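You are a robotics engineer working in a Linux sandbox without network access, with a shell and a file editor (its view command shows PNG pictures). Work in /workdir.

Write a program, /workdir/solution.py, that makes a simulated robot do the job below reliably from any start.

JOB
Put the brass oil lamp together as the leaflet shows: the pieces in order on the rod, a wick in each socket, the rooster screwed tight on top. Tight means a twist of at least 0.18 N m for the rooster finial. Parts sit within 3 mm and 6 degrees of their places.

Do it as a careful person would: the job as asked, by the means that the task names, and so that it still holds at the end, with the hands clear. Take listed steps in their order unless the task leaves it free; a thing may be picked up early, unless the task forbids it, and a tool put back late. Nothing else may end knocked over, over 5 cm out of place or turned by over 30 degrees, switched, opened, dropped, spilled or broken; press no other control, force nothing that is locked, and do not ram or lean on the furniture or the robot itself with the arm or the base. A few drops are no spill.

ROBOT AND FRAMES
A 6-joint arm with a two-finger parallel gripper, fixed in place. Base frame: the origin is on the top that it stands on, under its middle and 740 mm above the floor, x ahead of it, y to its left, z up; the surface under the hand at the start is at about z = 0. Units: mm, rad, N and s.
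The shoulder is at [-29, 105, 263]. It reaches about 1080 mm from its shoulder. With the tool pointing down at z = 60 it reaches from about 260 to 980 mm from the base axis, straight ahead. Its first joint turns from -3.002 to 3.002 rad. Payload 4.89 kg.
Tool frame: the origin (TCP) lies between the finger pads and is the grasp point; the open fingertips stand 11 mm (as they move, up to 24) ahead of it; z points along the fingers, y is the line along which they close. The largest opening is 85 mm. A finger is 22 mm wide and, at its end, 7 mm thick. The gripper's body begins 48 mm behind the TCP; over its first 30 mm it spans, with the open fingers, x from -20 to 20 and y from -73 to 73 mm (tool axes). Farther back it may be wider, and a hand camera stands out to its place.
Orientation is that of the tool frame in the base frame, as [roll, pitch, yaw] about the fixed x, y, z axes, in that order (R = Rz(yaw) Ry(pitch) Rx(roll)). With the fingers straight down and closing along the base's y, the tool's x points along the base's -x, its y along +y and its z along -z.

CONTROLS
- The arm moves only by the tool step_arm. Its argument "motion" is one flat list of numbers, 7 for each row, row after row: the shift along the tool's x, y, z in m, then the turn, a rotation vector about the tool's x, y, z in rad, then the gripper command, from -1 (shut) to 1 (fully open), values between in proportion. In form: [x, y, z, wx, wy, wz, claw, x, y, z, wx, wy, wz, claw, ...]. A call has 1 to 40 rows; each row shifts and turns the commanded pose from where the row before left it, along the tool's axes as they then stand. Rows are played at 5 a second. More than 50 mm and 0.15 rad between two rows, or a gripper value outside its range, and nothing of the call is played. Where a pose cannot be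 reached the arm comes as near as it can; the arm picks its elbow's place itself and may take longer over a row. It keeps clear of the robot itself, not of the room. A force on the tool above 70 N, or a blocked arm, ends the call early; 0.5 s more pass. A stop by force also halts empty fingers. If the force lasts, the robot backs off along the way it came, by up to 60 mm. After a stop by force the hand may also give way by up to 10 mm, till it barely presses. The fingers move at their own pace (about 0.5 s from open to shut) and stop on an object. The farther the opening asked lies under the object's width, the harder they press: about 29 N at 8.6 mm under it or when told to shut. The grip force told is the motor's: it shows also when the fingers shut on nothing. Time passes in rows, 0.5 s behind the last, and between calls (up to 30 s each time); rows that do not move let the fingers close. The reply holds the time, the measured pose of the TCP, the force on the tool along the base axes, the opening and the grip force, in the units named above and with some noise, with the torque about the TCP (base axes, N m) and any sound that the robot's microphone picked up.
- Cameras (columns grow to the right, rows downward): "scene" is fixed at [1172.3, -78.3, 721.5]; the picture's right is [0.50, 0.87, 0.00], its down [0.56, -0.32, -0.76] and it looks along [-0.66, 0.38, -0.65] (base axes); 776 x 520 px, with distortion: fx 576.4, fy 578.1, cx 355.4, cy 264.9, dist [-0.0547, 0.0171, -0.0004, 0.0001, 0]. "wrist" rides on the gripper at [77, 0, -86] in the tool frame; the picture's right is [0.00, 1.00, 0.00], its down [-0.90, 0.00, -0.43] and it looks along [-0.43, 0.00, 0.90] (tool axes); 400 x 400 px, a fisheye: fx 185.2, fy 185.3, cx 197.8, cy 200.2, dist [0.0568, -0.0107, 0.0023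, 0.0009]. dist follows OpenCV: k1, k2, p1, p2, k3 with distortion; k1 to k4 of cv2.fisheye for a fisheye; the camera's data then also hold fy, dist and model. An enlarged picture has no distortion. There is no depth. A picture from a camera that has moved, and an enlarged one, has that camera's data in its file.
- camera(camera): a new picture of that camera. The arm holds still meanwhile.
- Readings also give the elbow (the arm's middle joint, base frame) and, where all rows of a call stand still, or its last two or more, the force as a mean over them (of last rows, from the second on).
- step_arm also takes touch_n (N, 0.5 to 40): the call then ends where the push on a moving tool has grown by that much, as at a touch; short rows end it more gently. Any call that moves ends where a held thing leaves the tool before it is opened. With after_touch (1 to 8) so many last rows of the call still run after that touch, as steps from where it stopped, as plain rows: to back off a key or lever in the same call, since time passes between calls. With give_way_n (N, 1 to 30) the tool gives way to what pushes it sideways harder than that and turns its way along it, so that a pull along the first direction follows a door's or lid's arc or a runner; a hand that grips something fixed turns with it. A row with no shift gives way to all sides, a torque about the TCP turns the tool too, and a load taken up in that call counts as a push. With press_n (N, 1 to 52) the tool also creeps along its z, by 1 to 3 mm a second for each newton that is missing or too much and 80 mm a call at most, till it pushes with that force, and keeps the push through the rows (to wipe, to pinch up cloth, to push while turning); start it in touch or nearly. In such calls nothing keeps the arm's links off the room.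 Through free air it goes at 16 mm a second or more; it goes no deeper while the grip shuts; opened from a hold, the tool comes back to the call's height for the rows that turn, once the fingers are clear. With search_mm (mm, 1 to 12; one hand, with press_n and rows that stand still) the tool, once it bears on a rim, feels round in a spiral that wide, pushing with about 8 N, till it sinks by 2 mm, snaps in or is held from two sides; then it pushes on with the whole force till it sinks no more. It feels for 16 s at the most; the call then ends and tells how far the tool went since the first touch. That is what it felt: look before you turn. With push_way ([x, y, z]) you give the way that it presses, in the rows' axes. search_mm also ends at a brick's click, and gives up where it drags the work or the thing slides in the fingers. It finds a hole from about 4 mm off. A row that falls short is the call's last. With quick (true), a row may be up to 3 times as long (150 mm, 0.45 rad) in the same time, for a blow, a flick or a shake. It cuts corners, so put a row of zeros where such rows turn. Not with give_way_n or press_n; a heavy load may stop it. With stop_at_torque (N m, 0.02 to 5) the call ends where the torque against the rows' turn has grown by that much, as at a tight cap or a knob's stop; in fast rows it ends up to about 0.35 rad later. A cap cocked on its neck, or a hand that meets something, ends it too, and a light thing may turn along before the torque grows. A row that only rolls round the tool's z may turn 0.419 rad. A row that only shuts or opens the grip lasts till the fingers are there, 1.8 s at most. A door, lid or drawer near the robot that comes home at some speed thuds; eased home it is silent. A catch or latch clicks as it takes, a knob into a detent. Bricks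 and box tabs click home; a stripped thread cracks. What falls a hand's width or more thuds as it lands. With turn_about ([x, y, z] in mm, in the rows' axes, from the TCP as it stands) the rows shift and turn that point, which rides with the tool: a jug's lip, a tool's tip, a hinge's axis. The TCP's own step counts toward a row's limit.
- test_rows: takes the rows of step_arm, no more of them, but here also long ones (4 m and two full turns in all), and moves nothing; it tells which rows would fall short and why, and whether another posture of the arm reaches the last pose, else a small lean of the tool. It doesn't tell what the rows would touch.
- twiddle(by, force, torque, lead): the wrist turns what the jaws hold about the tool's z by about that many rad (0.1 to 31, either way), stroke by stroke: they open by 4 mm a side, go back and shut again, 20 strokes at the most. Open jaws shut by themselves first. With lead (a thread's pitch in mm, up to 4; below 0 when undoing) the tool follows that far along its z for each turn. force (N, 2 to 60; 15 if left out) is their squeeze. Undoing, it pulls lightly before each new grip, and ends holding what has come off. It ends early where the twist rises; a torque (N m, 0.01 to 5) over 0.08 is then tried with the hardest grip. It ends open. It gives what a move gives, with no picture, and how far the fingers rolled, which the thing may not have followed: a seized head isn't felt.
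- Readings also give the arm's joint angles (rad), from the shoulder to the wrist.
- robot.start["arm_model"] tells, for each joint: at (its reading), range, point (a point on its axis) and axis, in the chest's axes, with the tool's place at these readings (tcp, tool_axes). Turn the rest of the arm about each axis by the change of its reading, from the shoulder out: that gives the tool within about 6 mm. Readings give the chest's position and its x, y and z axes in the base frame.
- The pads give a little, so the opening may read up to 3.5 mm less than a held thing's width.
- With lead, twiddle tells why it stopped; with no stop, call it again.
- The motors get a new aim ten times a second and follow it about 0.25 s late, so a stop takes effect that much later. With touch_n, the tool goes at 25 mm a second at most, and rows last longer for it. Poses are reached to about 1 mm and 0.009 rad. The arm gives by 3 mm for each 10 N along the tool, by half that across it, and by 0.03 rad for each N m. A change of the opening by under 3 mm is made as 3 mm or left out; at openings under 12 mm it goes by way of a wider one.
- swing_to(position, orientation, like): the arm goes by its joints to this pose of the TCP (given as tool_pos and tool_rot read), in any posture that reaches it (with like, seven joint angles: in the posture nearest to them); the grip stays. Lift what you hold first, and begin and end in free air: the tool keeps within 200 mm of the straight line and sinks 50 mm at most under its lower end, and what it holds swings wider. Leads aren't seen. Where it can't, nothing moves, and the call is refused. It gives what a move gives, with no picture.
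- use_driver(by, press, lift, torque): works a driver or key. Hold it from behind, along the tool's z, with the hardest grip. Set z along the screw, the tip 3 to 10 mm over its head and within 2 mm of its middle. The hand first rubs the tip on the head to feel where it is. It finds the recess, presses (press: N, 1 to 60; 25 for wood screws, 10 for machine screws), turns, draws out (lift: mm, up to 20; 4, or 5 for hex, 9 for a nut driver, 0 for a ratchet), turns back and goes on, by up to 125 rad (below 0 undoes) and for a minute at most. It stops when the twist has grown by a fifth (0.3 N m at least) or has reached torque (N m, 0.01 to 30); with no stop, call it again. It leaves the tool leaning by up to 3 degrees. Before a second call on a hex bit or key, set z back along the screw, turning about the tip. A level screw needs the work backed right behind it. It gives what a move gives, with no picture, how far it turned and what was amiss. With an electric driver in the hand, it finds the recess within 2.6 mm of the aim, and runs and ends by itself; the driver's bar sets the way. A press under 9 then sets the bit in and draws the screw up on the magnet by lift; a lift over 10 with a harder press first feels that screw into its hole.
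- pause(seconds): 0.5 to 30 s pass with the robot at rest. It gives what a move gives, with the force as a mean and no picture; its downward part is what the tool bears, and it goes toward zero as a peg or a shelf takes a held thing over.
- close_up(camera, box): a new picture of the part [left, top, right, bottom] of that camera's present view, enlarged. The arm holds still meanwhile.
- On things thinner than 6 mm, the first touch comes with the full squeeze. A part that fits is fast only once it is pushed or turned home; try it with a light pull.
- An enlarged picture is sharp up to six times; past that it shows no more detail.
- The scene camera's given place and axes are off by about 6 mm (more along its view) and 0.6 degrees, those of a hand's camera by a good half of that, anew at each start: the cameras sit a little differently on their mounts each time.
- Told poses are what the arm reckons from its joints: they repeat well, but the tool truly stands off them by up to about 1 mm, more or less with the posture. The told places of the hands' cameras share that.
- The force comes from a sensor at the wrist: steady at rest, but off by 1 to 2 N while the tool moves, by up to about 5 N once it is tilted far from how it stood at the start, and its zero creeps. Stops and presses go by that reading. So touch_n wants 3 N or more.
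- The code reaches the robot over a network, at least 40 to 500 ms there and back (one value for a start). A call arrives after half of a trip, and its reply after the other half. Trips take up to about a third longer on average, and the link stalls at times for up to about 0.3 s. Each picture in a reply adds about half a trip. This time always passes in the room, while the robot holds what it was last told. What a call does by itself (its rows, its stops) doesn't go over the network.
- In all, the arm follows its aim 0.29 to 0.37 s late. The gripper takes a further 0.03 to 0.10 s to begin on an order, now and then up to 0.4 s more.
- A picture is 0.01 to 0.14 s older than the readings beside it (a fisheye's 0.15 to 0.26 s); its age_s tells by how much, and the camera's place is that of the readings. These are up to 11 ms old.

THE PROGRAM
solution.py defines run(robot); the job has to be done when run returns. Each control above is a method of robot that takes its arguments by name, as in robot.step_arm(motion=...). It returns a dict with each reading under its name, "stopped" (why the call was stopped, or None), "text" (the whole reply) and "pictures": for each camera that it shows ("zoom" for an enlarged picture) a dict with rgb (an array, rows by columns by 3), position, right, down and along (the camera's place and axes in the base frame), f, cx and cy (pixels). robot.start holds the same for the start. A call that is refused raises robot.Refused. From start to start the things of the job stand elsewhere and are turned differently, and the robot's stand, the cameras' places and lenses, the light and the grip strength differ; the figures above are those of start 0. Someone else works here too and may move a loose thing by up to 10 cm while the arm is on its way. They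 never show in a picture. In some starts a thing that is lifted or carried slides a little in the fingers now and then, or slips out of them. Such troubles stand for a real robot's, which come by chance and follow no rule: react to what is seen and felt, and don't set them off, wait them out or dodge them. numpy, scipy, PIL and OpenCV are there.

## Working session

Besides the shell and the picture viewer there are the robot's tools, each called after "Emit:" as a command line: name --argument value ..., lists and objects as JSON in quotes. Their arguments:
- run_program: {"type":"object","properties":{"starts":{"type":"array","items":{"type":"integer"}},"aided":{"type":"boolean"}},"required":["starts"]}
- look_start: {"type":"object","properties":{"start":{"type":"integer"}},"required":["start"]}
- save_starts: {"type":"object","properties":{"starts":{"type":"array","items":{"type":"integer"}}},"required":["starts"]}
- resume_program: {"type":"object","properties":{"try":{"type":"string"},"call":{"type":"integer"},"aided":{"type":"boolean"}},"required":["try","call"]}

Start 0 reads:
time_s: 0.0
tool_pos: [397.6, 462.0, 275.4]
tool_rot: [-3.141, 0.0, -3.141]
contact_force: [0.0, 0.0, 0.0]
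wrist_torque: [0.0, 0.0, 0.0]
gripper_width: 85.3
finger_force: 0.0
joint angles: [0.703, 0.232, 0.0, 1.756, 1.988, 1.571, 0.703]
elbow: [130.0, 68.9, 677.2]
chest position: [-0.1, -0.1, 263.2]
chest axes: [[1.0, 0.0004, 0.0], [-0.0004, 1.0, 0.0], [0.0, 0.0, 1.0]]
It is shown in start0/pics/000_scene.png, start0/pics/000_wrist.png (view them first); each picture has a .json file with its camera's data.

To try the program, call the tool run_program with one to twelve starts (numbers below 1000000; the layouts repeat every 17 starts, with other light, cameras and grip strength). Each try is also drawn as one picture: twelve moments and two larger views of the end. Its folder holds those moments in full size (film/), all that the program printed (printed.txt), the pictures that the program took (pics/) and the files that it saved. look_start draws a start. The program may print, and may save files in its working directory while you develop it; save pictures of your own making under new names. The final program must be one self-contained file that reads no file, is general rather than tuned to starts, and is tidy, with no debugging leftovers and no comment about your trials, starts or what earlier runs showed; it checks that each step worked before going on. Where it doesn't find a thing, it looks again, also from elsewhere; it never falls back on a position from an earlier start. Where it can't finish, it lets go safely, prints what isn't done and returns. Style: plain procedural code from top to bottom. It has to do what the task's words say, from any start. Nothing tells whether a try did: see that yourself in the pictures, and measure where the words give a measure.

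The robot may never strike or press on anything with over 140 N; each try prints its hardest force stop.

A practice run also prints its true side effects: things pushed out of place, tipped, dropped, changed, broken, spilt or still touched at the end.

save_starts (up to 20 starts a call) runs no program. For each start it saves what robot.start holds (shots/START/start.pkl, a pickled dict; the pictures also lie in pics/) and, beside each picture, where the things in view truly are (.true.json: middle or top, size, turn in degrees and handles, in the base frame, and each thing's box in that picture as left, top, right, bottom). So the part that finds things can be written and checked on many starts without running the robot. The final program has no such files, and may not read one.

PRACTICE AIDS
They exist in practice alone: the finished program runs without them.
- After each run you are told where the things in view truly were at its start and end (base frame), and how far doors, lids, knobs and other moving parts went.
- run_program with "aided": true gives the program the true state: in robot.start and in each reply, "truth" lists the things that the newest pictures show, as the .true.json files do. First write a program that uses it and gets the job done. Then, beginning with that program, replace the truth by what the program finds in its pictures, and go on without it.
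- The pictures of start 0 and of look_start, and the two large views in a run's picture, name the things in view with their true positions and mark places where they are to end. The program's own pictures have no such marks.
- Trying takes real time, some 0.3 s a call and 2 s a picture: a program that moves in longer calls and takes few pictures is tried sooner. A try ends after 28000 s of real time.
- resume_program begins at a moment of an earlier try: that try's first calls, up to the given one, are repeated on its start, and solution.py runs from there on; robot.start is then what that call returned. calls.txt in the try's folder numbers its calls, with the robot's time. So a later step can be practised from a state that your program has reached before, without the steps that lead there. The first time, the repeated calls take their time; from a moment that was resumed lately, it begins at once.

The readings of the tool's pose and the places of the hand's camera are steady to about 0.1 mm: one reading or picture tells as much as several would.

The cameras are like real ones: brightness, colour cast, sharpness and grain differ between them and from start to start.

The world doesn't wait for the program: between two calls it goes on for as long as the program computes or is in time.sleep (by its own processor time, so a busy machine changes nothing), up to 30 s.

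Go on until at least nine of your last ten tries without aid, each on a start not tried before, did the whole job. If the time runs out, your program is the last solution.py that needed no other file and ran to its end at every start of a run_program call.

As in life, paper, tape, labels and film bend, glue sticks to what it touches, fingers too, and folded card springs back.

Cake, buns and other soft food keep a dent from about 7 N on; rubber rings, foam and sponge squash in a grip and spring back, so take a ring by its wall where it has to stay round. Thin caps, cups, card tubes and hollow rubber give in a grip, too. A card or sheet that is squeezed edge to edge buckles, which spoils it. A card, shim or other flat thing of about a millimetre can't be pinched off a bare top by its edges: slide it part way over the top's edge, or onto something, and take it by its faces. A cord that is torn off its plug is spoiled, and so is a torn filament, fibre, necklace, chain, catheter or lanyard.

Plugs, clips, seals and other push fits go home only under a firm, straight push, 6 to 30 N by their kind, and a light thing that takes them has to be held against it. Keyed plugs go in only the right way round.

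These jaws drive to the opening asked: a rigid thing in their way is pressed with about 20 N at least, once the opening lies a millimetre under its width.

```bash
cd /workdir; ls -laR . | head -50; cat start0/pics/*.json; nproc; python3 -c "import cv2, numpy, scipy; print(cv2.__version__, numpy.__version__, scipy.__version__)"; pip list 2>/dev/null
```

```text
.:
total 16
drwxr-xr-x  4 agent agent 4096 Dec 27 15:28 .
drwxr-xr-x 22 root  root  4096 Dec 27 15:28 ..
drwxr-xr-x  2 agent agent 4096 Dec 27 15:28 pics
drwxr-xr-x  3 agent agent 4096 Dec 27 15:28 start0

./pics:
total 8
drwxr-xr-x 2 agent agent 4096 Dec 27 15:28 .
drwxr-xr-x 4 agent agent 4096 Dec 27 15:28 ..

./start0:
total 12
drwxr-xr-x 3 agent agent 4096 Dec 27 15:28 .
drwxr-xr-x 4 agent agent 4096 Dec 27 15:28 ..
drwxr-xr-x 2 agent agent 4096 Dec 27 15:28 pics

./start0/pics:
total 736
drwxr-xr-x 2 agent agent   4096 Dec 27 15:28 .
drwxr-xr-x 3 agent agent   4096 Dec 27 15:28 ..
-rw-r--r-- 1 agent agent    273 Jan  1  1970 000_scene.json
-rw-r--r-- 1 agent agent 462982 Jan  1  1970 000_scene.png
-rw-r--r-- 1 agent agent    269 Jan  1  1970 000_wrist.json
-rw-r--r-- 1 agent agent 268775 Jan  1  1970 000_wrist.png
{"position": [1172.3, -78.3, 721.5], "right": [0.4976, 0.8674, 0.0], "down": [0.5644, -0.3238, -0.7593], "along": [-0.6587, 0.3778, -0.6507], "f": 576.4, "cx": 355.4, "cy": 264.9, "fy": 578.1, "dist": [-0.0547, 0.0171, -0.0004, 0.0001, 0], "model": "radial", "age_s": 0.04}{"position": [321.0, 462.2, 361.3], "right": [-0.0003, 1.0, -0.0011], "down": [0.9029, 0.0007, 0.4297], "along": [0.4297, -0.0009, -0.9029], "f": 185.2, "cx": 197.8, "cy": 200.2, "fy": 185.3, "dist": [0.0568, -0.0107, 0.0023, 0.0009], "model": "fisheye", "age_s": 0.23}2
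4.12.0 2.3.5 1.16.1
```

View /workdir/start0/pics/000_scene.png

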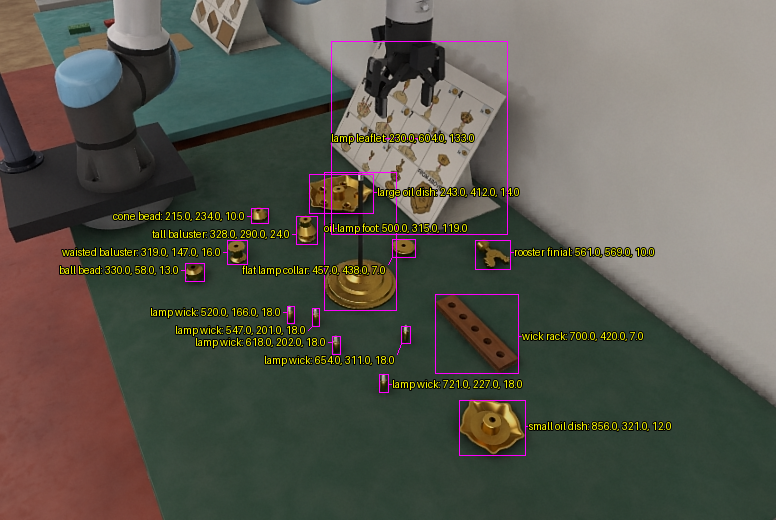

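View /workdir/start0/pics/000_wrist.png

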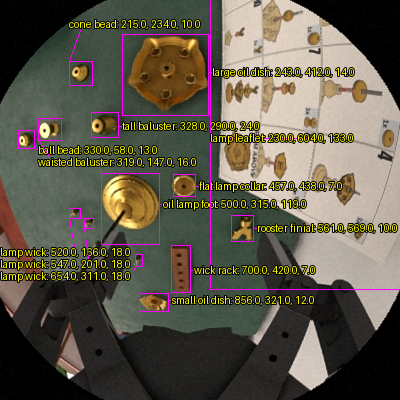

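Emit:
save_starts --starts '[0,1,2,3,4,5,6,7,8,9,10,11,12,13,14,15,16]'

```text
shots/0: start.pkl, pics/000_scene.true.json, pics/000_wrist.true.json
shots/1: start.pkl, pics/000_scene.true.json, pics/000_wrist.true.json
shots/2: start.pkl, pics/000_scene.true.json, pics/000_wrist.true.json
shots/3: start.pkl, pics/000_scene.true.json, pics/000_wrist.true.json
shots/4: start.pkl, pics/000_scene.true.json, pics/000_wrist.true.json
shots/5: start.pkl, pics/000_scene.true.json, pics/000_wrist.true.json
shots/6: start.pkl, pics/000_scene.true.json, pics/000_wrist.true.json
shots/7: start.pkl, pics/000_scene.true.json, pics/000_wrist.true.json
shots/8: start.pkl, pics/000_scene.true.json, pics/000_wrist.true.json
shots/9: start.pkl, pics/000_scene.true.json, pics/000_wrist.true.json
shots/10: start.pkl, pics/000_scene.true.json, pics/000_wrist.true.json
shots/11: start.pkl, pics/000_scene.true.json, pics/000_wrist.true.json
shots/12: start.pkl, pics/000_scene.true.json, pics/000_wrist.true.json
shots/13: start.pkl, pics/000_scene.true.json, pics/000_wrist.true.json
shots/14: start.pkl, pics/000_scene.true.json, pics/000_wrist.true.json
shots/15: start.pkl, pics/000_scene.true.json, pics/000_wrist.true.json
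shots/16: start.pkl, pics/000_scene.true.json, pics/000_wrist.true.json
```

```bash
cd /workdir; ls -R shots/0; cat shots/0/pics/000_scene.true.json; echo; python3 -c "
import pickle
d=pickle.load(open('shots/0/start.pkl','rb'))
for k,v in d.items():
    if k=='pictures':
        for c,p in v.items(): print(c,{a:(b if a!='rgb' else b.shape) for a,b in p.items()})
    else: print(k,':',v)
"; free -g
```

```text
shots/0:
pics
start.pkl

shots/0/pics:
000_scene.json
000_scene.png
000_scene.true.json
000_wrist.json
000_wrist.png
000_wrist.true.json
{"time_s": 0.0, "things": [{"name": "oil lamp foot", "centre": [500.0, 315.0, 119.0], "size": [132.0, 132.0, 239.0], "yaw": 0.0, "tilt": 0, "foot_top_z": [0.0, 239.0], "box": [324, 172, 396, 310]}, {"name": "tall baluster", "centre": [328.0, 290.0, 24.0], "size": [42.0, 42.0, 48.0], "yaw": -16.0, "tilt": 0, "foot_top_z": [0.0, 48.0], "box": [296, 216, 317, 244]}, {"name": "flat lamp collar", "centre": [457.0, 438.0, 7.0], "size": [46.0, 46.0, 13.0], "yaw": 156.0, "tilt": 0, "foot_top_z": [0.0, 13.0], "box": [392, 239, 415, 257]}, {"name": "large oil dish", "centre": [243.0, 412.0, 14.0], "size": [142.0, 139.0, 27.0], "yaw": 85.0, "tilt": 0, "foot_top_z": [0.0, 27.0], "box": [309, 174, 373, 213]}, {"name": "ball bead", "centre": [330.0, 58.0, 13.0], "size": [34.0, 34.0, 26.0], "yaw": -45.0, "tilt": 0, "foot_top_z": [0.0, 26.0], "box": [185, 263, 204, 281]}, {"name": "waisted baluster", "centre": [319.0, 147.0, 16.0], "size": [32.0, 32.0, 32.0], "yaw": 93.0, "tilt": 0, "foot_top_z": [0.0, 32.0], "box": [227, 240, 247, 264]}, {"name": "small oil dish", "centre": [856.0, 321.0, 12.0], "size": [91.0, 89.0, 23.0], "yaw": -18.0, "tilt": 0, "foot_top_z": [0.0, 23.0], "box": [459, 400, 525, 455]}, {"name": "cone bead", "centre": [215.0,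 234.0, 10.0], "size": [36.0, 36.0, 20.0], "yaw": 146.0, "tilt": 0, "foot_top_z": [0.0, 20.0], "box": [251, 208, 268, 223]}, {"name": "lamp wick", "centre": [618.0, 202.0, 18.0], "size": [12.0, 12.0, 36.0], "yaw": 31.0, "tilt": 0, "foot_top_z": [0.0, 36.0], "box": [332, 336, 340, 354]}, {"name": "lamp wick", "centre": [721.0, 227.0, 18.0], "size": [12.0, 12.0, 36.0], "yaw": 145.0, "tilt": 0, "foot_top_z": [0.0, 36.0], "box": [379, 374, 388, 392]}, {"name": "lamp wick", "centre": [520.0, 166.0, 18.0], "size": [12.0, 12.0, 36.0], "yaw": -19.0, "tilt": 0, "foot_top_z": [0.0, 36.0], "box": [287, 306, 294, 323]}, {"name": "lamp wick", "centre": [547.0, 201.0, 18.0], "size": [12.0, 12.0, 36.0], "yaw": 159.0, "tilt": 0, "foot_top_z": [0.0, 36.0], "box": [312, 308, 319, 326]}, {"name": "lamp wick", "centre": [654.0, 311.0, 18.0], "size": [12.0, 12.0, 36.0], "yaw": -144.0, "tilt": 0, "foot_top_z": [0.0, 36.0], "box": [401, 326, 410, 343]}, {"name": "rooster finial", "centre": [561.0, 569.0, 10.0], "size": [53.0, 26.0, 64.0], "yaw": 91.0, "tilt": 99, "foot_top_z": [-9.0, 28.0], "box": [475, 240, 510, 269]}, {"name": "lamp leaflet", "centre": [230.0, 604.0, 133.0], "size": [420.0, 193.0, 265.0], "yaw": 0.0, "tilt": 0, "foot_top_z": [0.0, 265.0], "box": [331, 41, 507, 234]}, {"name": "wick rack", "centre": [700.0, 420.0, 7.0], "size": [170.0, 40.0, 13.0], "yaw": 0.0, "tilt": 0, "foot_top_z": [0.0, 13.0], "box": [435, 294, 518, 373]}]}
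stopped : None
text : time_s: 0.0
tool_pos: [397.6, 462.0, 275.4]
tool_rot: [-3.141, 0.0, -3.141]
contact_force: [0.0, 0.0, 0.0]
wrist_torque: [0.0, 0.0, 0.0]
gripper_width: 85.3
finger_force: 0.0
joint angles: [0.703, 0.232, 0.0, 1.756, 1.988, 1.571, 0.703]
elbow: [130.0, 68.9, 677.2]
chest position: [-0.1, -0.1, 263.2]
chest axes: [[1.0, 0.0004, 0.0], [-0.0004, 1.0, 0.0], [0.0, 0.0, 1.0]]
time_s : 0.0
tool_pos : [397.6, 462.0, 275.4]
tool_rot : [-3.141, 0.0, -3.141]
contact_force : [0.0, 0.0, 0.0]
wrist_torque : [0.0, 0.0, 0.0]
gripper_width : 85.3
finger_force : 0.0
joint angles : [0.703, 0.232, 0.0, 1.756, 1.988, 1.571, 0.703]
elbow : [130.0, 68.9, 677.2]
chest position : [-0.1, -0.1, 263.2]
chest axes : [[1.0, 0.0004, 0.0], [-0.0004, 1.0, 0.0], [0.0, 0.0, 1.0]]
scene {'position': array([1172.3,  -78.3,  721.5]), 'right': array([0.4976, 0.8674, 0.    ]), 'down': array([ 0.5644, -0.3238, -0.7593]), 'along': array([-0.6587,  0.3778, -0.6507]), 'f': 576.4, 'cx': 355.4, 'cy': 264.9, 'fy': 578.1, 'dist': array([-0.0547,  0.0171, -0.0004,  0.0001,  0.    ]), 'model': 'radial', 'age_s': 0.04, 'rgb': (520, 776, 3)}
wrist {'position': array([321. , 462.2, 361.3]), 'right': array([-3.0e-04,  1.0e+00, -1.1e-03]), 'down': array([9.029e-01, 7.000e-04, 4.297e-01]), 'along': array([ 4.297e-01, -9.000e-04, -9.029e-01]), 'f': 185.2, 'cx': 197.8, 'cy': 200.2, 'fy': 185.3, 'dist': array([ 0.0568, -0.0107,  0.0023,  0.0009]), 'model': 'fisheye', 'age_s': 0.23, 'rgb': (400, 400, 3)}
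arm_model : {'at': [0.7025, 0.23283, 0.0, 1.75598, 1.98828, 1.57045, 0.70267], 'range': [[-2.96706, 2.96706], [-1.65806, 1.95477], [0.0, 0.0], [0.03491, 2.86234], [-1.15192, 4.76475], [-2.96706, 2.96706], [-3.05433, 3.05433]], 'point': [[60.0, 0.0, 0.0], [-29.2, 105.3, 0.0], [-29.2, 105.3, 0.0], [130.3, 68.7, 413.6], [403.7, 300.2, 254.4], [321.7, 397.1, 254.4], [397.9, 461.7, 154.4]], 'axis': [[0.0, 0.0, 1.0], [-0.6462, 0.7632, 0.0], [0.0, 0.0, 0.0], [-0.6462, 0.7632, 0.0], [0.6462, -0.7632, 0.0], [-0.7632, -0.6462, 0.0005], [-0.0006, -0.0001, -1.0]], 'slides': [False, False, False, False, False, False, False], 'tcp': [397.8, 461.7, 12.3], 'tool_axes': [[-1.0, 0.0001, 0.0006], [0.0001, 1.0, -0.0001], [-0.0006, -0.0001, -1.0]]}
               total        used        free      shared  buff/cache   available
Mem:               3           0           3           0           0           3
Swap:              0           0           0
```

```bash
cd /workdir; python3 -c "
import json,pickle
for s in range(17):
    d=pickle.load(open(f'shots/{s}/start.pkl','rb'))
    print('---',s,d['tool_pos'],d['tool_rot'],d['joint angles'],d['chest position'], d['pictures']['scene']['position'],d['pictures']['scene']['along'], d['pictures']['scene']['rgb'].shape, d['pictures']['scene']['f'],d['pictures']['wrist']['rgb'].shape, d['pictures']['wrist']['f'],d['pictures']['wrist']['position'])
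    t=json.load(open(f'shots/{s}/pics/000_scene.true.json'))
    for x in t['things']:
        print('   ',x['name'],x['centre'],x['size'],x['yaw'],x['tilt'],x['foot_top_z'], {k:v for k,v in x.items() if k not in ('name','centre','size','yaw','tilt','foot_top_z','box')} or '')
"
```

```text
--- 0 [397.6, 462.0, 275.4] [-3.141, 0.0, -3.141] [0.703, 0.232, 0.0, 1.756, 1.988, 1.571, 0.703] [-0.1, -0.1, 263.2] [1172.3  -78.3  721.5] [-0.6587  0.3778 -0.6507] (520, 776, 3) 576.4 (400, 400, 3) 185.2 [321.  462.2 361.3]
    oil lamp foot [500.0, 315.0, 119.0] [132.0, 132.0, 239.0] 0.0 0 [0.0, 239.0] 
    tall baluster [328.0, 290.0, 24.0] [42.0, 42.0, 48.0] -16.0 0 [0.0, 48.0] 
    flat lamp collar [457.0, 438.0, 7.0] [46.0, 46.0, 13.0] 156.0 0 [0.0, 13.0] 
    large oil dish [243.0, 412.0, 14.0] [142.0, 139.0, 27.0] 85.0 0 [0.0, 27.0] 
    ball bead [330.0, 58.0, 13.0] [34.0, 34.0, 26.0] -45.0 0 [0.0, 26.0] 
    waisted baluster [319.0, 147.0, 16.0] [32.0, 32.0, 32.0] 93.0 0 [0.0, 32.0] 
    small oil dish [856.0, 321.0, 12.0] [91.0, 89.0, 23.0] -18.0 0 [0.0, 23.0] 
    cone bead [215.0, 234.0, 10.0] [36.0, 36.0, 20.0] 146.0 0 [0.0, 20.0] 
    lamp wick [618.0, 202.0, 18.0] [12.0, 12.0, 36.0] 31.0 0 [0.0, 36.0] 
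    lamp wick [721.0, 227.0, 18.0] [12.0, 12.0, 36.0] 145.0 0 [0.0, 36.0] 
    lamp wick [520.0, 166.0, 18.0] [12.0, 12.0, 36.0] -19.0 0 [0.0, 36.0] 
    lamp wick [547.0, 201.0, 18.0] [12.0, 12.0, 36.0] 159.0 0 [0.0, 36.0] 
    lamp wick [654.0, 311.0, 18.0] [12.0, 12.0, 36.0] -144.0 0 [0.0, 36.0] 
    rooster finial [561.0, 569.0, 10.0] [53.0, 26.0, 64.0] 91.0 99 [-9.0, 28.0] 
    lamp leaflet [230.0, 604.0, 133.0] [420.0, 193.0, 265.0] 0.0 0 [0.0, 265.0] 
    wick rack [700.0, 420.0, 7.0] [170.0, 40.0, 13.0] 0.0 0 [0.0, 13.0] 
--- 1 [436.6, -457.7, 260.3] [3.142, 0.0, 3.142] [-1.11, 0.293, 0.0, 1.719, 2.012, 1.571, -1.112] [0.0, 0.1, 263.0] [ 869.6 -940.1  696.6] [-0.3049  0.7198 -0.6237] (520, 776, 3) 578.2 (400, 400, 3) 185.2 [ 359.4 -457.5  346.3]
    oil lamp foot [572.0, -284.0, 119.0] [132.0, 132.0, 239.0] -47.0 0 [0.0, 239.0] 
    tall baluster [406.0, -141.0, 24.0] [42.0, 42.0, 48.0] 37.0 0 [0.0, 48.0] 
    flat lamp collar [609.0, -532.0, 7.0] [46.0, 46.0, 13.0] -107.0 0 [0.0, 13.0] 
    large oil dish [427.0, 67.0, 14.0] [142.0, 139.0, 27.0] -51.0 0 [0.0, 27.0] 
    ball bead [476.0, -98.0, 13.0] [34.0, 34.0, 26.0] -119.0 0 [0.0, 26.0] 
    waisted baluster [760.0, -501.0, 16.0] [32.0, 32.0, 32.0] 15.0 0 [0.0, 32.0] 
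    small oil dish [838.0, -434.0, 12.0] [91.0, 89.0, 23.0] -51.0 0 [0.0, 23.0] 
    cone bead [339.0, -56.0, 10.0] [36.0, 36.0, 20.0] 103.0 0 [0.0, 20.0] 
    lamp wick [730.0, -437.0, 18.0] [12.0, 12.0, 36.0] 126.0 0 [0.0, 36.0] 
    lamp wick [644.0, -166.0, 18.0] [12.0, 12.0, 36.0] 22.0 0 [0.0, 36.0] 
    lamp wick [772.0, -320.0, 18.0] [12.0, 12.0, 36.0] 160.0 0 [0.0, 36.0] 
    lamp wick [652.0, -340.0, 18.0] [12.0, 12.0, 36.0] 55.0 0 [0.0, 36.0] 
    lamp wick [506.0, -443.0, 18.0] [12.0, 12.0, 36.0] -73.0 0 [0.0, 36.0] 
    rooster finial [388.0, -359.0, 10.0] [53.0, 26.0, 64.0] -62.0 99 [-9.0, 28.0] 
--- 2 [426.6, -73.5, 291.9] [-3.142, 0.0, -3.14] [-0.565, -0.283, 0.0, 2.211, 1.929, 1.571, -0.565] [0.1, -0.0, 263.1] [1104.4 -151.9  868.2] [-0.54    0.4467 -0.7134] (520, 776, 3) 675.3 (400, 400, 3) 185.2 [349.5 -73.3 377.9]
    oil lamp foot [460.0, 349.0, 119.0] [132.0, 132.0, 239.0] -17.0 0 [0.0, 239.0] 
    tall baluster [563.0, 102.0, 24.0] [42.0, 42.0, 48.0] 107.0 0 [0.0, 48.0] 
    flat lamp collar [615.0, 553.0, 7.0] [46.0, 46.0, 13.0] 21.0 0 [0.0, 13.0] 
    large oil dish [247.0, 332.0, 14.0] [142.0, 139.0, 27.0] 6.0 0 [0.0, 27.0] 
    ball bead [363.0, 79.0, 13.0] [34.0, 34.0, 26.0] -50.0 0 [0.0, 26.0] 
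    waisted baluster [686.0, 538.0, 16.0] [32.0, 32.0, 32.0] 175.0 0 [0.0, 32.0] 
    small oil dish [920.0, 457.0, 12.0] [91.0, 89.0, 23.0] 152.0 0 [0.0, 23.0] 
    cone bead [375.0, 150.0, 10.0] [36.0, 36.0, 20.0] -72.0 0 [0.0, 20.0] 
    lamp wick [532.0, 514.0, 18.0] [12.0, 12.0, 36.0] 144.0 0 [0.0, 36.0] 
    lamp wick [510.0, 156.0, 18.0] [12.0, 12.0, 36.0] -160.0 0 [0.0, 36.0] 
    lamp wick [748.0, 318.0, 18.0] [12.0, 12.0, 36.0] 165.0 0 [0.0, 36.0] 
    lamp wick [655.0, 482.0, 18.0] [12.0, 12.0, 36.0] 31.0 0 [0.0, 36.0] 
    lamp wick [613.0, 107.0, 18.0] [12.0, 12.0, 36.0] -63.0 0 [0.0, 36.0] 
    rooster finial [498.0, 215.0, 10.0] [53.0, 26.0, 64.0] 74.0 99 [-9.0, 28.0] 
--- 3 [478.8, -61.5, 297.9] [-3.141, 0.0, -3.14] [-0.468, -0.15, 0.0, 2.094, 1.946, 1.571, -0.469] [0.1, -0.1, 263.0] [1172.1 -159.1  669.3] [-0.7087  0.4068 -0.5765] (520, 776, 3) 645.3 (400, 400, 3) 185.2 [402.2 -61.2 383.7]
    oil lamp foot [420.0, 108.0, 119.0] [132.0, 132.0, 239.0] 177.0 0 [0.0, 239.0] 
    tall baluster [352.0, 425.0, 24.0] [42.0, 42.0, 48.0] 13.0 0 [0.0, 48.0] 
    flat lamp collar [461.0, 266.0, 7.0] [46.0, 46.0, 13.0] 23.0 0 [0.0, 13.0] 
    large oil dish [218.0, 385.0, 14.0] [142.0, 139.0, 27.0] 5.0 0 [0.0, 27.0] 
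    ball bead [260.0, 199.0, 13.0] [34.0, 34.0, 26.0] 67.0 0 [0.0, 26.0] 
    waisted baluster [584.0, 271.0, 16.0] [32.0, 32.0, 32.0] -149.0 0 [0.0, 32.0] 
    small oil dish [638.0, 167.0, 12.0] [91.0, 89.0, 23.0] 175.0 0 [0.0, 23.0] 
    cone bead [187.0, 215.0, 10.0] [36.0, 36.0, 20.0] 4.0 0 [0.0, 20.0] 
    lamp wick [673.0, 346.0, 18.0] [12.0, 12.0, 36.0] 22.0 0 [0.0, 36.0] 
    lamp wick [450.0, 445.0, 18.0] [12.0, 12.0, 36.0] 0.0 0 [0.0, 36.0] 
    lamp wick [838.0, 260.0, 18.0] [12.0, 12.0, 36.0] -2.0 0 [0.0, 36.0] 
    lamp wick [613.0, 366.0, 18.0] [12.0, 12.0, 36.0] -176.0 0 [0.0, 36.0] 
    lamp wick [760.0, 600.0, 18.0] [12.0, 12.0, 36.0] 160.0 0 [0.0, 36.0] 
    rooster finial [378.0, 281.0, 10.0] [53.0, 26.0, 64.0] 71.0 99 [-9.0, 28.0] 
--- 4 [378.8, -499.4, 264.8] [-3.142, 0.0, -3.142] [-1.23, 0.288, 0.0, 1.714, 2.0, 1.569, -1.23] [0.0, 0.0, 263.0] [ 314.5 -464.6 1093.7] [ 0.2608  0.2374 -0.9357] (520, 776, 3) 647.9 (400, 400, 3) 185.2 [ 301.5 -499.1  350.6]
    oil lamp foot [612.0, -185.0, 119.0] [132.0, 132.0, 239.0] -41.0 0 [0.0, 239.0] 
    tall baluster [500.0, -358.0, 24.0] [42.0, 42.0, 48.0] 35.0 0 [0.0, 48.0] 
    flat lamp collar [708.0, -588.0, 7.0] [46.0, 46.0, 13.0] 106.0 0 [0.0, 13.0] 
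    large oil dish [359.0, 39.0, 14.0] [142.0, 139.0, 27.0] 82.0 0 [0.0, 27.0] 
    ball bead [428.0, -161.0, 13.0] [34.0, 34.0, 26.0] -89.0 0 [0.0, 26.0] 
    waisted baluster [875.0, -226.0, 16.0] [32.0, 32.0, 32.0] 50.0 0 [0.0, 32.0] 
    small oil dish [868.0, -517.0, 12.0] [91.0, 89.0, 23.0] 59.0 0 [0.0, 23.0] 
    cone bead [578.0, -65.0, 10.0] [36.0, 36.0, 20.0] 39.0 0 [0.0, 20.0] 
    lamp wick [769.0, -488.0, 18.0] [12.0, 12.0, 36.0] 79.0 0 [0.0, 36.0] 
    lamp wick [873.0, -408.0, 18.0] [12.0, 12.0, 36.0] 175.0 0 [0.0, 36.0] 
    lamp wick [641.0, -66.0, 18.0] [12.0, 12.0, 36.0] -43.0 0 [0.0, 36.0] 
    lamp wick [731.0, -476.0, 18.0] [12.0, 12.0, 36.0] 41.0 0 [0.0, 36.0] 
    lamp wick [685.0, -298.0, 18.0] [12.0, 12.0, 36.0] 155.0 0 [0.0, 36.0] 
    rooster finial [896.0, -127.0, 10.0] [53.0, 26.0, 64.0] -41.0 99 [-9.0, 28.0] 
--- 5 [-33.1, -516.1, 311.8] [3.141, 0.0, 3.14] [-2.009, 0.089, 0.0, 1.826, 1.916, 1.571, -2.007] [0.0, 0.1, 263.1] [  -76.  -1066.9   840.4] [ 0.3684  0.5443 -0.7537] (520, 776, 3) 534.5 (400, 400, 3) 185.2 [-109.6 -516.3  397.5]
    oil lamp foot [258.0, -525.0, 119.0] [132.0, 132.0, 239.0] -74.0 0 [0.0, 239.0] 
    tall baluster [231.0, -394.0, 24.0] [42.0, 42.0, 48.0] -108.0 0 [0.0, 48.0] 
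    flat lamp collar [108.0, -677.0, 7.0] [46.0, 46.0, 13.0] -4.0 0 [0.0, 13.0] 
    large oil dish [368.0, -166.0, 14.0] [142.0, 139.0, 27.0] 116.0 0 [0.0, 27.0] 
    ball bead [143.0, -299.0, 13.0] [34.0, 34.0, 26.0] 17.0 0 [0.0, 26.0] 
    waisted baluster [496.0, -536.0, 16.0] [32.0, 32.0, 32.0] -57.0 0 [0.0, 32.0] 
    small oil dish [195.0, -797.0, 12.0] [91.0, 89.0, 23.0] 158.0 0 [0.0, 23.0] 
    cone bead [133.0, -361.0, 10.0] [36.0, 36.0, 20.0] 154.0 0 [0.0, 20.0] 
    lamp wick [594.0, -708.0, 18.0] [12.0, 12.0, 36.0] -71.0 0 [0.0, 36.0] 
    lamp wick [484.0, -700.0, 18.0] [12.0, 12.0, 36.0] -23.0 0 [0.0, 36.0] 
    lamp wick [292.0, -691.0, 18.0] [12.0, 12.0, 36.0] -166.0 0 [0.0, 36.0] 
    lamp wick [493.0, -818.0, 18.0] [12.0, 12.0, 36.0] 10.0 0 [0.0, 36.0] 
    lamp wick [389.0, -899.0, 18.0] [12.0, 12.0, 36.0] 164.0 0 [0.0, 36.0] 
    rooster finial [45.0, -577.0, 10.0] [53.0, 26.0, 64.0] 2.0 99 [-9.0, 28.0] 
--- 6 [325.1, 466.9, 355.2] [-3.142, -0.002, 3.142] [0.801, 0.091, 0.0, 1.709, 1.799, 1.571, 0.803] [0.2, -0.0, 263.1] [721.4 602.2 961.2] [-0.5124 -0.0454 -0.8576] (520, 776, 3) 470.8 (400, 400, 3) 185.2 [248.8 466.8 441.2]
    oil lamp foot [163.0, 554.0, 119.0] [132.0, 132.0, 239.0] -33.0 0 [0.0, 239.0] 
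    tall baluster [172.0, 385.0, 24.0] [42.0, 42.0, 48.0] -82.0 0 [0.0, 48.0] 
    flat lamp collar [314.0, 746.0, 7.0] [46.0, 46.0, 13.0] -117.0 0 [0.0, 13.0] 
    large oil dish [-1.0, 363.0, 14.0] [142.0, 139.0, 27.0] 39.0 0 [0.0, 27.0] 
    ball bead [241.0, 449.0, 13.0] [34.0, 34.0, 26.0] -151.0 0 [0.0, 26.0] 
    waisted baluster [336.0, 662.0, 16.0] [32.0, 32.0, 32.0] 35.0 0 [0.0, 32.0] 
    small oil dish [85.0, 887.0, 12.0] [91.0, 89.0, 23.0] -44.0 0 [0.0, 23.0] 
    cone bead [368.0, 501.0, 10.0] [36.0, 36.0, 20.0] -130.0 0 [0.0, 20.0] 
    lamp wick [266.0, 511.0, 18.0] [12.0, 12.0, 36.0] 160.0 0 [0.0, 36.0] 
    lamp wick [118.0, 658.0, 18.0] [12.0, 12.0, 36.0] 61.0 0 [0.0, 36.0] 
    lamp wick [-11.0, 532.0, 18.0] [12.0, 12.0, 36.0] -79.0 0 [0.0, 36.0] 
    lamp wick [53.0, 650.0, 18.0] [12.0, 12.0, 36.0] 156.0 0 [0.0, 36.0] 
    lamp wick [320.0, 905.0, 18.0] [12.0, 12.0, 36.0] -165.0 0 [0.0, 36.0] 
    rooster finial [538.0, 724.0, 10.0] [53.0, 26.0, 64.0] -79.0 99 [-9.0, 28.0] 
--- 7 [641.7, -62.7, 268.5] [3.142, 0.0, 3.141] [-0.339, 0.269, 0.0, 1.73, 1.998, 1.571, -0.339] [0.1, 0.2, 263.0] [1320.9 -106.1  627. ] [-0.7445  0.3725 -0.554 ] (520, 776, 3) 617.4 (400, 400, 3) 185.2 [564.6 -62.3 354.3]
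    oil lamp foot [568.0, 282.0, 119.0] [132.0, 132.0, 239.0] 165.0 0 [0.0, 239.0] 
    tall baluster [668.0, 74.0, 24.0] [42.0, 42.0, 48.0] -153.0 0 [0.0, 48.0] 
    flat lamp collar [449.0, 105.0, 7.0] [46.0, 46.0, 13.0] -67.0 0 [0.0, 13.0] 
    large oil dish [238.0, 269.0, 14.0] [142.0, 139.0, 27.0] 152.0 0 [0.0, 27.0] 
    ball bead [388.0, -5.0, 13.0] [34.0, 34.0, 26.0] 141.0 0 [0.0, 26.0] 
    waisted baluster [791.0, 203.0, 16.0] [32.0, 32.0, 32.0] -72.0 0 [0.0, 32.0] 
    small oil dish [932.0, 346.0, 12.0] [91.0, 89.0, 23.0] -123.0 0 [0.0, 23.0] 
    cone bead [450.0, 307.0, 10.0] [36.0, 36.0, 20.0] -97.0 0 [0.0, 20.0] 
    lamp wick [671.0, 128.0, 18.0] [12.0, 12.0, 36.0] 155.0 0 [0.0, 36.0] 
    lamp wick [916.0, 258.0, 18.0] [12.0, 12.0, 36.0] -4.0 0 [0.0, 36.0] 
    lamp wick [520.0, 89.0, 18.0] [12.0, 12.0, 36.0] 173.0 0 [0.0, 36.0] 
    lamp wick [701.0, 155.0, 18.0] [12.0, 12.0, 36.0] -89.0 0 [0.0, 36.0] 
    lamp wick [823.0, 142.0, 18.0] [12.0, 12.0, 36.0] 88.0 0 [0.0, 36.0] 
    rooster finial [560.0, 473.0, 10.0] [53.0, 26.0, 64.0] -138.0 99 [-9.0, 28.0] 
--- 8 [-231.6, -740.7, 227.9] [-3.14, -0.004, -3.142] [-2.114, 0.794, 0.0, 1.012, 1.81, 1.573, -2.115] [-0.1, 0.1, 263.0] [ -245.7 -1193.4   770.5] [ 0.4253  0.6174 -0.6617] (520, 776, 3) 603.3 (400, 400, 3) 185.2 [-307.8 -741.   313.7]
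    oil lamp foot [295.0, -544.0, 119.0] [132.0, 132.0, 239.0] -168.0 0 [0.0, 239.0] 
    tall baluster [23.0, -329.0, 24.0] [42.0, 42.0, 48.0] 29.0 0 [0.0, 48.0] 
    flat lamp collar [82.0, -739.0, 7.0] [46.0, 46.0, 13.0] -110.0 0 [0.0, 13.0] 
    large oil dish [243.0, -202.0, 14.0] [142.0, 139.0, 27.0] 156.0 0 [0.0, 27.0] 
    ball bead [50.0, -628.0, 13.0] [34.0, 34.0, 26.0] -53.0 0 [0.0, 26.0] 
    waisted baluster [98.0, -560.0, 16.0] [32.0, 32.0, 32.0] -146.0 0 [0.0, 32.0] 
    small oil dish [242.0, -925.0, 12.0] [91.0, 89.0, 23.0] -102.0 0 [0.0, 23.0] 
    cone bead [240.0, -365.0, 10.0] [36.0, 36.0, 20.0] -98.0 0 [0.0, 20.0] 
    lamp wick [167.0, -583.0, 18.0] [12.0, 12.0, 36.0] 63.0 0 [0.0, 36.0] 
    lamp wick [143.0, -405.0, 18.0] [12.0, 12.0, 36.0] -176.0 0 [0.0, 36.0] 
    lamp wick [244.0, -734.0, 18.0] [12.0, 12.0, 36.0] -49.0 0 [0.0, 36.0] 
    lamp wick [213.0, -679.0, 18.0] [12.0, 12.0, 36.0] -145.0 0 [0.0, 36.0] 
    lamp wick [257.0, -689.0, 18.0] [12.0, 12.0, 36.0] -155.0 0 [0.0, 36.0] 
    rooster finial [456.0, -715.0, 10.0] [53.0, 26.0, 64.0] 22.0 99 [-9.0, 28.0] 
--- 9 [290.0, 429.8, 322.9] [3.14, 0.0, 3.14] [0.801, -0.009, 0.0, 1.899, 1.89, 1.569, 0.801] [-0.0, -0.1, 263.3] [1195.5 -101.9  708.9] [-0.6815  0.368  -0.6325] (520, 776, 3) 604.8 (400, 400, 3) 185.2 [213.5 429.4 409.1]
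    oil lamp foot [522.0, 368.0, 119.0] [132.0, 132.0, 239.0] -168.0 0 [0.0, 239.0] 
    tall baluster [460.0, 176.0, 24.0] [42.0, 42.0, 48.0] 72.0 0 [0.0, 48.0] 
    flat lamp collar [693.0, 322.0, 7.0] [46.0, 46.0, 13.0] -56.0 0 [0.0, 13.0] 
    large oil dish [256.0, 279.0, 14.0] [142.0, 139.0, 27.0] 69.0 0 [0.0, 27.0] 
    ball bead [293.0, 431.0, 13.0] [34.0, 34.0, 26.0] 2.0 0 [0.0, 26.0] 
    waisted baluster [701.0, -11.0, 16.0] [32.0, 32.0, 32.0] 108.0 0 [0.0, 32.0] 
    small oil dish [832.0, 289.0, 12.0] [91.0, 89.0, 23.0] -116.0 0 [0.0, 23.0] 
    cone bead [418.0, 94.0, 10.0] [36.0, 36.0, 20.0] 27.0 0 [0.0, 20.0] 
    lamp wick [605.0, 185.0, 18.0] [12.0, 12.0, 36.0] 83.0 0 [0.0, 36.0] 
    lamp wick [640.0, 448.0, 18.0] [12.0, 12.0, 36.0] -160.0 0 [0.0, 36.0] 
    lamp wick [551.0, 240.0, 18.0] [12.0, 12.0, 36.0] -105.0 0 [0.0, 36.0] 
    lamp wick [631.0, 501.0, 18.0] [12.0, 12.0, 36.0] 123.0 0 [0.0, 36.0] 
    lamp wick [781.0, 474.0, 18.0] [12.0, 12.0, 36.0] 145.0 0 [0.0, 36.0] 
    rooster finial [615.0, 98.0, 10.0] [53.0, 26.0, 64.0] 60.0 99 [-9.0, 28.0] 
    lamp leaflet [278.0, 590.0, 133.0] [420.0, 193.0, 265.0] 0.0 0 [0.0, 265.0] 
--- 10 [583.8, -262.2, 313.8] [-3.141, 0.0, 3.142] [-0.695, 0.23, 0.0, 1.655, 1.885, 1.571, -0.695] [-0.2, 0.1, 262.9] [1395.5 -613.6  631.1] [-0.6482  0.4787 -0.5922] (520, 776, 3) 608.4 (400, 400, 3) 185.2 [ 506.8 -262.6  399.6]
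    oil lamp foot [801.0, -205.0, 119.0] [132.0, 132.0, 239.0] -68.0 0 [0.0, 239.0] 
    tall baluster [816.0, 64.0, 24.0] [42.0, 42.0, 48.0] 178.0 0 [0.0, 48.0] 
    flat lamp collar [1068.0, -28.0, 7.0] [46.0, 46.0, 13.0] 75.0 0 [0.0, 13.0] 
    large oil dish [555.0, -91.0, 14.0] [142.0, 139.0, 27.0] -21.0 0 [0.0, 27.0] 
    ball bead [626.0, 45.0, 13.0] [34.0, 34.0, 26.0] 62.0 0 [0.0, 26.0] 
    waisted baluster [973.0, -166.0, 16.0] [32.0, 32.0, 32.0] 107.0 0 [0.0, 32.0] 
    small oil dish [1076.0, -191.0, 12.0] [91.0, 89.0, 23.0] 58.0 0 [0.0, 23.0] 
    cone bead [792.0, -72.0, 10.0] [36.0, 36.0, 20.0] -112.0 0 [0.0, 20.0] 
    lamp wick [853.0, -45.0, 18.0] [12.0, 12.0, 36.0] 161.0 0 [0.0, 36.0] 
    lamp wick [767.0, 26.0, 18.0] [12.0, 12.0, 36.0] -120.0 0 [0.0, 36.0] 
    lamp wick [811.0, -16.0, 18.0] [12.0, 12.0, 36.0] -15.0 0 [0.0, 36.0] 
    lamp wick [908.0, 54.0, 18.0] [12.0, 12.0, 36.0] 23.0 0 [0.0, 36.0] 
    lamp wick [933.0, 20.0, 18.0] [12.0, 12.0, 36.0] -110.0 0 [0.0, 36.0] 
    rooster finial [895.0, 216.0, 10.0] [53.0, 26.0, 64.0] 94.0 99 [-9.0, 28.0] 
--- 11 [218.1, 519.4, 289.3] [3.141, 0.0, 3.142] [1.026, 0.154, 0.0, 1.815, 1.967, 1.571, 1.026] [-0.0, -0.0, 263.0] [1171.3  -82.2  760.4] [-0.6693  0.3182 -0.6714] (520, 776, 3) 560.3 (400, 400, 3) 185.2 [141.8 519.1 375.2]
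    oil lamp foot [344.0, 181.0, 119.0] [132.0, 132.0, 239.0] -172.0 0 [0.0, 239.0] 
    tall baluster [415.0, 335.0, 24.0] [42.0, 42.0, 48.0] 116.0 0 [0.0, 48.0] 
    flat lamp collar [796.0, 126.0, 7.0] [46.0, 46.0, 13.0] -65.0 0 [0.0, 13.0] 
    large oil dish [170.0, 370.0, 14.0] [142.0, 139.0, 27.0] -54.0 0 [0.0, 27.0] 
    ball bead [311.0, 383.0, 13.0] [34.0, 34.0, 26.0] -46.0 0 [0.0, 26.0] 
    waisted baluster [727.0, 542.0, 16.0] [32.0, 32.0, 32.0] 147.0 0 [0.0, 32.0] 
    small oil dish [858.0, 308.0, 12.0] [91.0, 89.0, 23.0] 92.0 0 [0.0, 23.0] 
    cone bead [569.0, 303.0, 10.0] [36.0, 36.0, 20.0] -71.0 0 [0.0, 20.0] 
    lamp wick [706.0, 368.0, 18.0] [12.0, 12.0, 36.0] 10.0 0 [0.0, 36.0] 
    lamp wick [726.0, 478.0, 18.0] [12.0, 12.0, 36.0] 101.0 0 [0.0, 36.0] 
    lamp wick [639.0, 67.0, 18.0] [12.0, 12.0, 36.0] -82.0 0 [0.0, 36.0] 
    lamp wick [681.0, 276.0, 18.0] [12.0, 12.0, 36.0] -151.0 0 [0.0, 36.0] 
    lamp wick [605.0, 256.0, 18.0] [12.0, 12.0, 36.0] 175.0 0 [0.0, 36.0] 
    rooster finial [483.0, 141.0, 10.0] [53.0, 26.0, 64.0] 75.0 99 [-9.0, 28.0] 
    lamp leaflet [213.0, 595.0, 133.0] [420.0, 193.0, 265.0] 0.0 0 [0.0, 265.0] 
--- 12 [264.3, -489.0, 351.8] [-3.14, 0.0, 3.142] [-1.431, 0.075, 0.0, 1.737, 1.812, 1.571, -1.431] [-0.1, 0.1, 263.0] [ 409.1 -832.4  998.4] [ 0.1412  0.5217 -0.8414] (520, 776, 3) 550.6 (400, 400, 3) 185.2 [ 187.1 -488.5  437.6]
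    oil lamp foot [584.0, -196.0, 119.0] [132.0, 132.0, 239.0] -43.0 0 [0.0, 239.0] 
    tall baluster [381.0, -274.0, 24.0] [42.0, 42.0, 48.0] 108.0 0 [0.0, 48.0] 
    flat lamp collar [868.0, -233.0, 7.0] [46.0, 46.0, 13.0] -168.0 0 [0.0, 13.0] 
    large oil dish [430.0, -54.0, 14.0] [142.0, 139.0, 27.0] 86.0 0 [0.0, 27.0] 
    ball bead [560.0, -322.0, 13.0] [34.0, 34.0, 26.0] -127.0 0 [0.0, 26.0] 
    waisted baluster [688.0, -394.0, 16.0] [32.0, 32.0, 32.0] 28.0 0 [0.0, 32.0] 
    small oil dish [752.0, -564.0, 12.0] [91.0, 89.0, 23.0] -49.0 0 [0.0, 23.0] 
    cone bead [428.0, -413.0, 10.0] [36.0, 36.0, 20.0] 17.0 0 [0.0, 20.0] 
    lamp wick [912.0, -423.0, 18.0] [12.0, 12.0, 36.0] 15.0 0 [0.0, 36.0] 
    lamp wick [913.0, -291.0, 18.0] [12.0, 12.0, 36.0] 55.0 0 [0.0, 36.0] 
    lamp wick [658.0, -317.0, 18.0] [12.0, 12.0, 36.0] 174.0 0 [0.0, 36.0] 
    lamp wick [639.0, -379.0, 18.0] [12.0, 12.0, 36.0] -5.0 0 [0.0, 36.0] 
    lamp wick [681.0, -279.0, 18.0] [12.0, 12.0, 36.0] 7.0 0 [0.0, 36.0] 
    rooster finial [680.0, -485.0, 10.0] [53.0, 26.0, 64.0] 121.0 99 [-9.0, 28.0] 
--- 13 [193.1, 451.6, 265.1] [3.142, 0.0, 3.142] [0.995, 0.007, 0.0, 2.042, 2.051, 1.571, 0.995] [-0.0, -0.0, 263.2] [1060.7  821.3  696.4] [-0.7037 -0.3168 -0.636 ] (520, 776, 3) 575.6 (400, 400, 3) 185.2 [115.9 451.2 351.3]
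    oil lamp foot [219.0, 493.0, 119.0] [132.0, 132.0, 239.0] 112.0 0 [0.0, 239.0] 
    tall baluster [128.0, 243.0, 24.0] [42.0, 42.0, 48.0] -159.0 0 [0.0, 48.0] 
    flat lamp collar [333.0, 388.0, 7.0] [46.0, 46.0, 13.0] 73.0 0 [0.0, 13.0] 
    large oil dish [-13.0, 420.0, 14.0] [142.0, 139.0, 27.0] -129.0 0 [0.0, 27.0] 
    ball bead [309.0, 267.0, 13.0] [34.0, 34.0, 26.0] 83.0 0 [0.0, 26.0] 
    waisted baluster [438.0, 485.0, 16.0] [32.0, 32.0, 32.0] -135.0 0 [0.0, 32.0] 
    small oil dish [603.0, 670.0, 12.0] [91.0, 89.0, 23.0] 96.0 0 [0.0, 23.0] 
    cone bead [-98.0, 310.0, 10.0] [36.0, 36.0, 20.0] 79.0 0 [0.0, 20.0] 
    lamp wick [240.0, 798.0, 18.0] [12.0, 12.0, 36.0] 161.0 0 [0.0, 36.0] 
    lamp wick [414.0, 714.0, 18.0] [12.0, 12.0, 36.0] -24.0 0 [0.0, 36.0] 
    lamp wick [455.0, 430.0, 18.0] [12.0, 12.0, 36.0] 142.0 0 [0.0, 36.0] 
    lamp wick [477.0, 790.0, 18.0] [12.0, 12.0, 36.0] -179.0 0 [0.0, 36.0] 
    lamp wick [498.0, 498.0, 18.0] [12.0, 12.0, 36.0] 80.0 0 [0.0, 36.0] 
    rooster finial [398.0, 601.0, 10.0] [53.0, 26.0, 64.0] 172.0 99 [-9.0, 28.0] 
    lamp leaflet [-158.0, 554.0, 133.0] [420.0, 193.0, 265.0] 45.0 0 [0.0, 265.0] 
    wick rack [304.0, 757.0, 7.0] [170.0, 40.0, 13.0] 45.0 0 [0.0, 13.0] 
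--- 14 [445.5, -117.1, 348.3] [-3.141, 0.0, 3.142] [-0.634, -0.244, 0.0, 2.033, 1.789, 1.571, -0.635] [0.0, 0.0, 263.1] [  -52.4 -1038.9   693. ] [ 0.474   0.5845 -0.6586] (520, 776, 3) 494.8 (400, 400, 3) 185.2 [ 368.3 -117.4  434.3]
    oil lamp foot [298.0, -536.0, 119.0] [132.0, 132.0, 239.0] 178.0 0 [0.0, 239.0] 
    tall baluster [226.0, -372.0, 24.0] [42.0, 42.0, 48.0] 161.0 0 [0.0, 48.0] 
    flat lamp collar [28.0, -625.0, 7.0] [46.0, 46.0, 13.0] -127.0 0 [0.0, 13.0] 
    large oil dish [401.0, -272.0, 14.0] [142.0, 139.0, 27.0] 90.0 0 [0.0, 27.0] 
    ball bead [244.0, -309.0, 13.0] [34.0, 34.0, 26.0] 85.0 0 [0.0, 26.0] 
    waisted baluster [399.0, -404.0, 16.0] [32.0, 32.0, 32.0] 113.0 0 [0.0, 32.0] 
    small oil dish [599.0, -700.0, 12.0] [91.0, 89.0, 23.0] 164.0 0 [0.0, 23.0] 
    cone bead [228.0, -101.0, 10.0] [36.0, 36.0, 20.0] -107.0 0 [0.0, 20.0] 
    lamp wick [345.0, -423.0, 18.0] [12.0, 12.0, 36.0] 121.0 0 [0.0, 36.0] 
    lamp wick [321.0, -686.0, 18.0] [12.0, 12.0, 36.0] -145.0 0 [0.0, 36.0] 
    lamp wick [544.0, -609.0, 18.0] [12.0, 12.0, 36.0] -40.0 0 [0.0, 36.0] 
    lamp wick [481.0, -616.0, 18.0] [12.0, 12.0, 36.0] 142.0 0 [0.0, 36.0] 
    lamp wick [181.0, -625.0, 18.0] [12.0, 12.0, 36.0] -88.0 0 [0.0, 36.0] 
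    rooster finial [432.0, -544.0, 10.0] [53.0, 26.0, 64.0] -126.0 99 [-9.0, 28.0] 
    lamp leaflet [603.0, -217.0, 133.0] [420.0, 193.0, 265.0] -88.0 0 [0.0, 265.0] 
--- 15 [362.9, -445.7, 300.6] [3.141, 0.0, -3.142] [-1.225, 0.133, 0.0, 1.808, 1.941, 1.571, -1.225] [0.0, -0.2, 263.0] [-207.3 -926.2  860.1] [ 0.4541  0.4403 -0.7746] (520, 776, 3) 552.1 (400, 400, 3) 185.2 [ 285.8 -445.4  386.6]
    oil lamp foot [311.0, -459.0, 119.0] [132.0, 132.0, 239.0] 91.0 0 [0.0, 239.0] 
    tall baluster [97.0, -395.0, 24.0] [42.0, 42.0, 48.0] -8.0 0 [0.0, 48.0] 
    flat lamp collar [246.0, -609.0, 7.0] [46.0, 46.0, 13.0] -168.0 0 [0.0, 13.0] 
    large oil dish [337.0, -179.0, 14.0] [142.0, 139.0, 27.0] 109.0 0 [0.0, 27.0] 
    ball bead [178.0, -412.0, 13.0] [34.0, 34.0, 26.0] -52.0 0 [0.0, 26.0] 
    waisted baluster [443.0, -476.0, 16.0] [32.0, 32.0, 32.0] -101.0 0 [0.0, 32.0] 
    small oil dish [279.0, -800.0, 12.0] [91.0, 89.0, 23.0] -136.0 0 [0.0, 23.0] 
    cone bead [149.0, -630.0, 10.0] [36.0, 36.0, 20.0] -19.0 0 [0.0, 20.0] 
    lamp wick [477.0, -416.0, 18.0] [12.0, 12.0, 36.0] 149.0 0 [0.0, 36.0] 
    lamp wick [105.0, -694.0, 18.0] [12.0, 12.0, 36.0] 92.0 0 [0.0, 36.0] 
    lamp wick [363.0, -361.0, 18.0] [12.0, 12.0, 36.0] 135.0 0 [0.0, 36.0] 
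    lamp wick [595.0, -581.0, 18.0] [12.0, 12.0, 36.0] 74.0 0 [0.0, 36.0] 
    lamp wick [366.0, -709.0, 18.0] [12.0, 12.0, 36.0] -149.0 0 [0.0, 36.0] 
    rooster finial [41.0, -673.0, 10.0] [53.0, 26.0, 64.0] -81.0 99 [-9.0, 28.0] 
    lamp leaflet [542.0, -174.0, 133.0] [420.0, 193.0, 265.0] -89.0 0 [0.0, 265.0] 
    wick rack [420.0, -700.0, 7.0] [170.0, 40.0, 13.0] -90.0 0 [0.0, 13.0] 
--- 16 [-87.4, 537.5, 258.1] [3.142, 0.0, -3.142] [1.595, 0.218, 0.0, 1.824, 2.042, 1.571, 1.595] [0.1, 0.0, 263.0] [1065.1  653.3  477. ] [-0.9051 -0.0709 -0.4193] (520, 776, 3) 662.5 (400, 400, 3) 185.2 [-164.4  537.8  344.2]
    oil lamp foot [230.0, 580.0, 119.0] [132.0, 132.0, 239.0] 46.0 0 [0.0, 239.0] 
    tall baluster [367.0, 461.0, 24.0] [42.0, 42.0, 48.0] -143.0 0 [0.0, 48.0] 
    flat lamp collar [467.0, 452.0, 7.0] [46.0, 46.0, 13.0] -169.0 0 [0.0, 13.0] 
    large oil dish [16.0, 379.0, 14.0] [142.0, 139.0, 27.0] 25.0 0 [0.0, 27.0] 
    ball bead [301.0, 342.0, 13.0] [34.0, 34.0, 26.0] -28.0 0 [0.0, 26.0] 
    waisted baluster [112.0, 527.0, 16.0] [32.0, 32.0, 32.0] -75.0 0 [0.0, 32.0] 
    small oil dish [255.0, 922.0, 12.0] [91.0, 89.0, 23.0] 140.0 0 [0.0, 23.0] 
    cone bead [178.0, 301.0, 10.0] [36.0, 36.0, 20.0] 31.0 0 [0.0, 20.0] 
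    lamp wick [60.0, 599.0, 18.0] [12.0, 12.0, 36.0] 139.0 0 [0.0, 36.0] 
    lamp wick [42.0, 660.0, 18.0] [12.0, 12.0, 36.0] 46.0 0 [0.0, 36.0] 
    lamp wick [212.0, 463.0, 18.0] [12.0, 12.0, 36.0] 33.0 0 [0.0, 36.0] 
    lamp wick [329.0, 618.0, 18.0] [12.0, 12.0, 36.0] -159.0 0 [0.0, 36.0] 
    lamp wick [541.0, 739.0, 18.0] [12.0, 12.0, 36.0] -142.0 0 [0.0, 36.0] 
    rooster finial [363.0, 766.0, 10.0] [53.0, 26.0, 64.0] 176.0 99 [-9.0, 28.0] 
    lamp leaflet [-258.0, 496.0, 133.0] [420.0, 193.0, 265.0] 39.0 0 [0.0, 265.0] 
```

```bash
cd /workdir; mkdir -p v; python3 -c "
import cv2,numpy as np
for k,grp in enumerate([range(0,6),range(6,12),range(12,17)]):
    ims=[cv2.imread(f'shots/{s}/pics/000_scene.png') for s in grp]
    ims=[cv2.resize(i,(776,520)) for i in ims]
    while len(ims)<6: ims.append(np.zeros_like(ims[0]))
    cv2.imwrite(f'v/m{k}.png',np.vstack([np.hstack(ims[i:i+2]) for i in (0,2,4)]))
"
```

```text
(no output)
```

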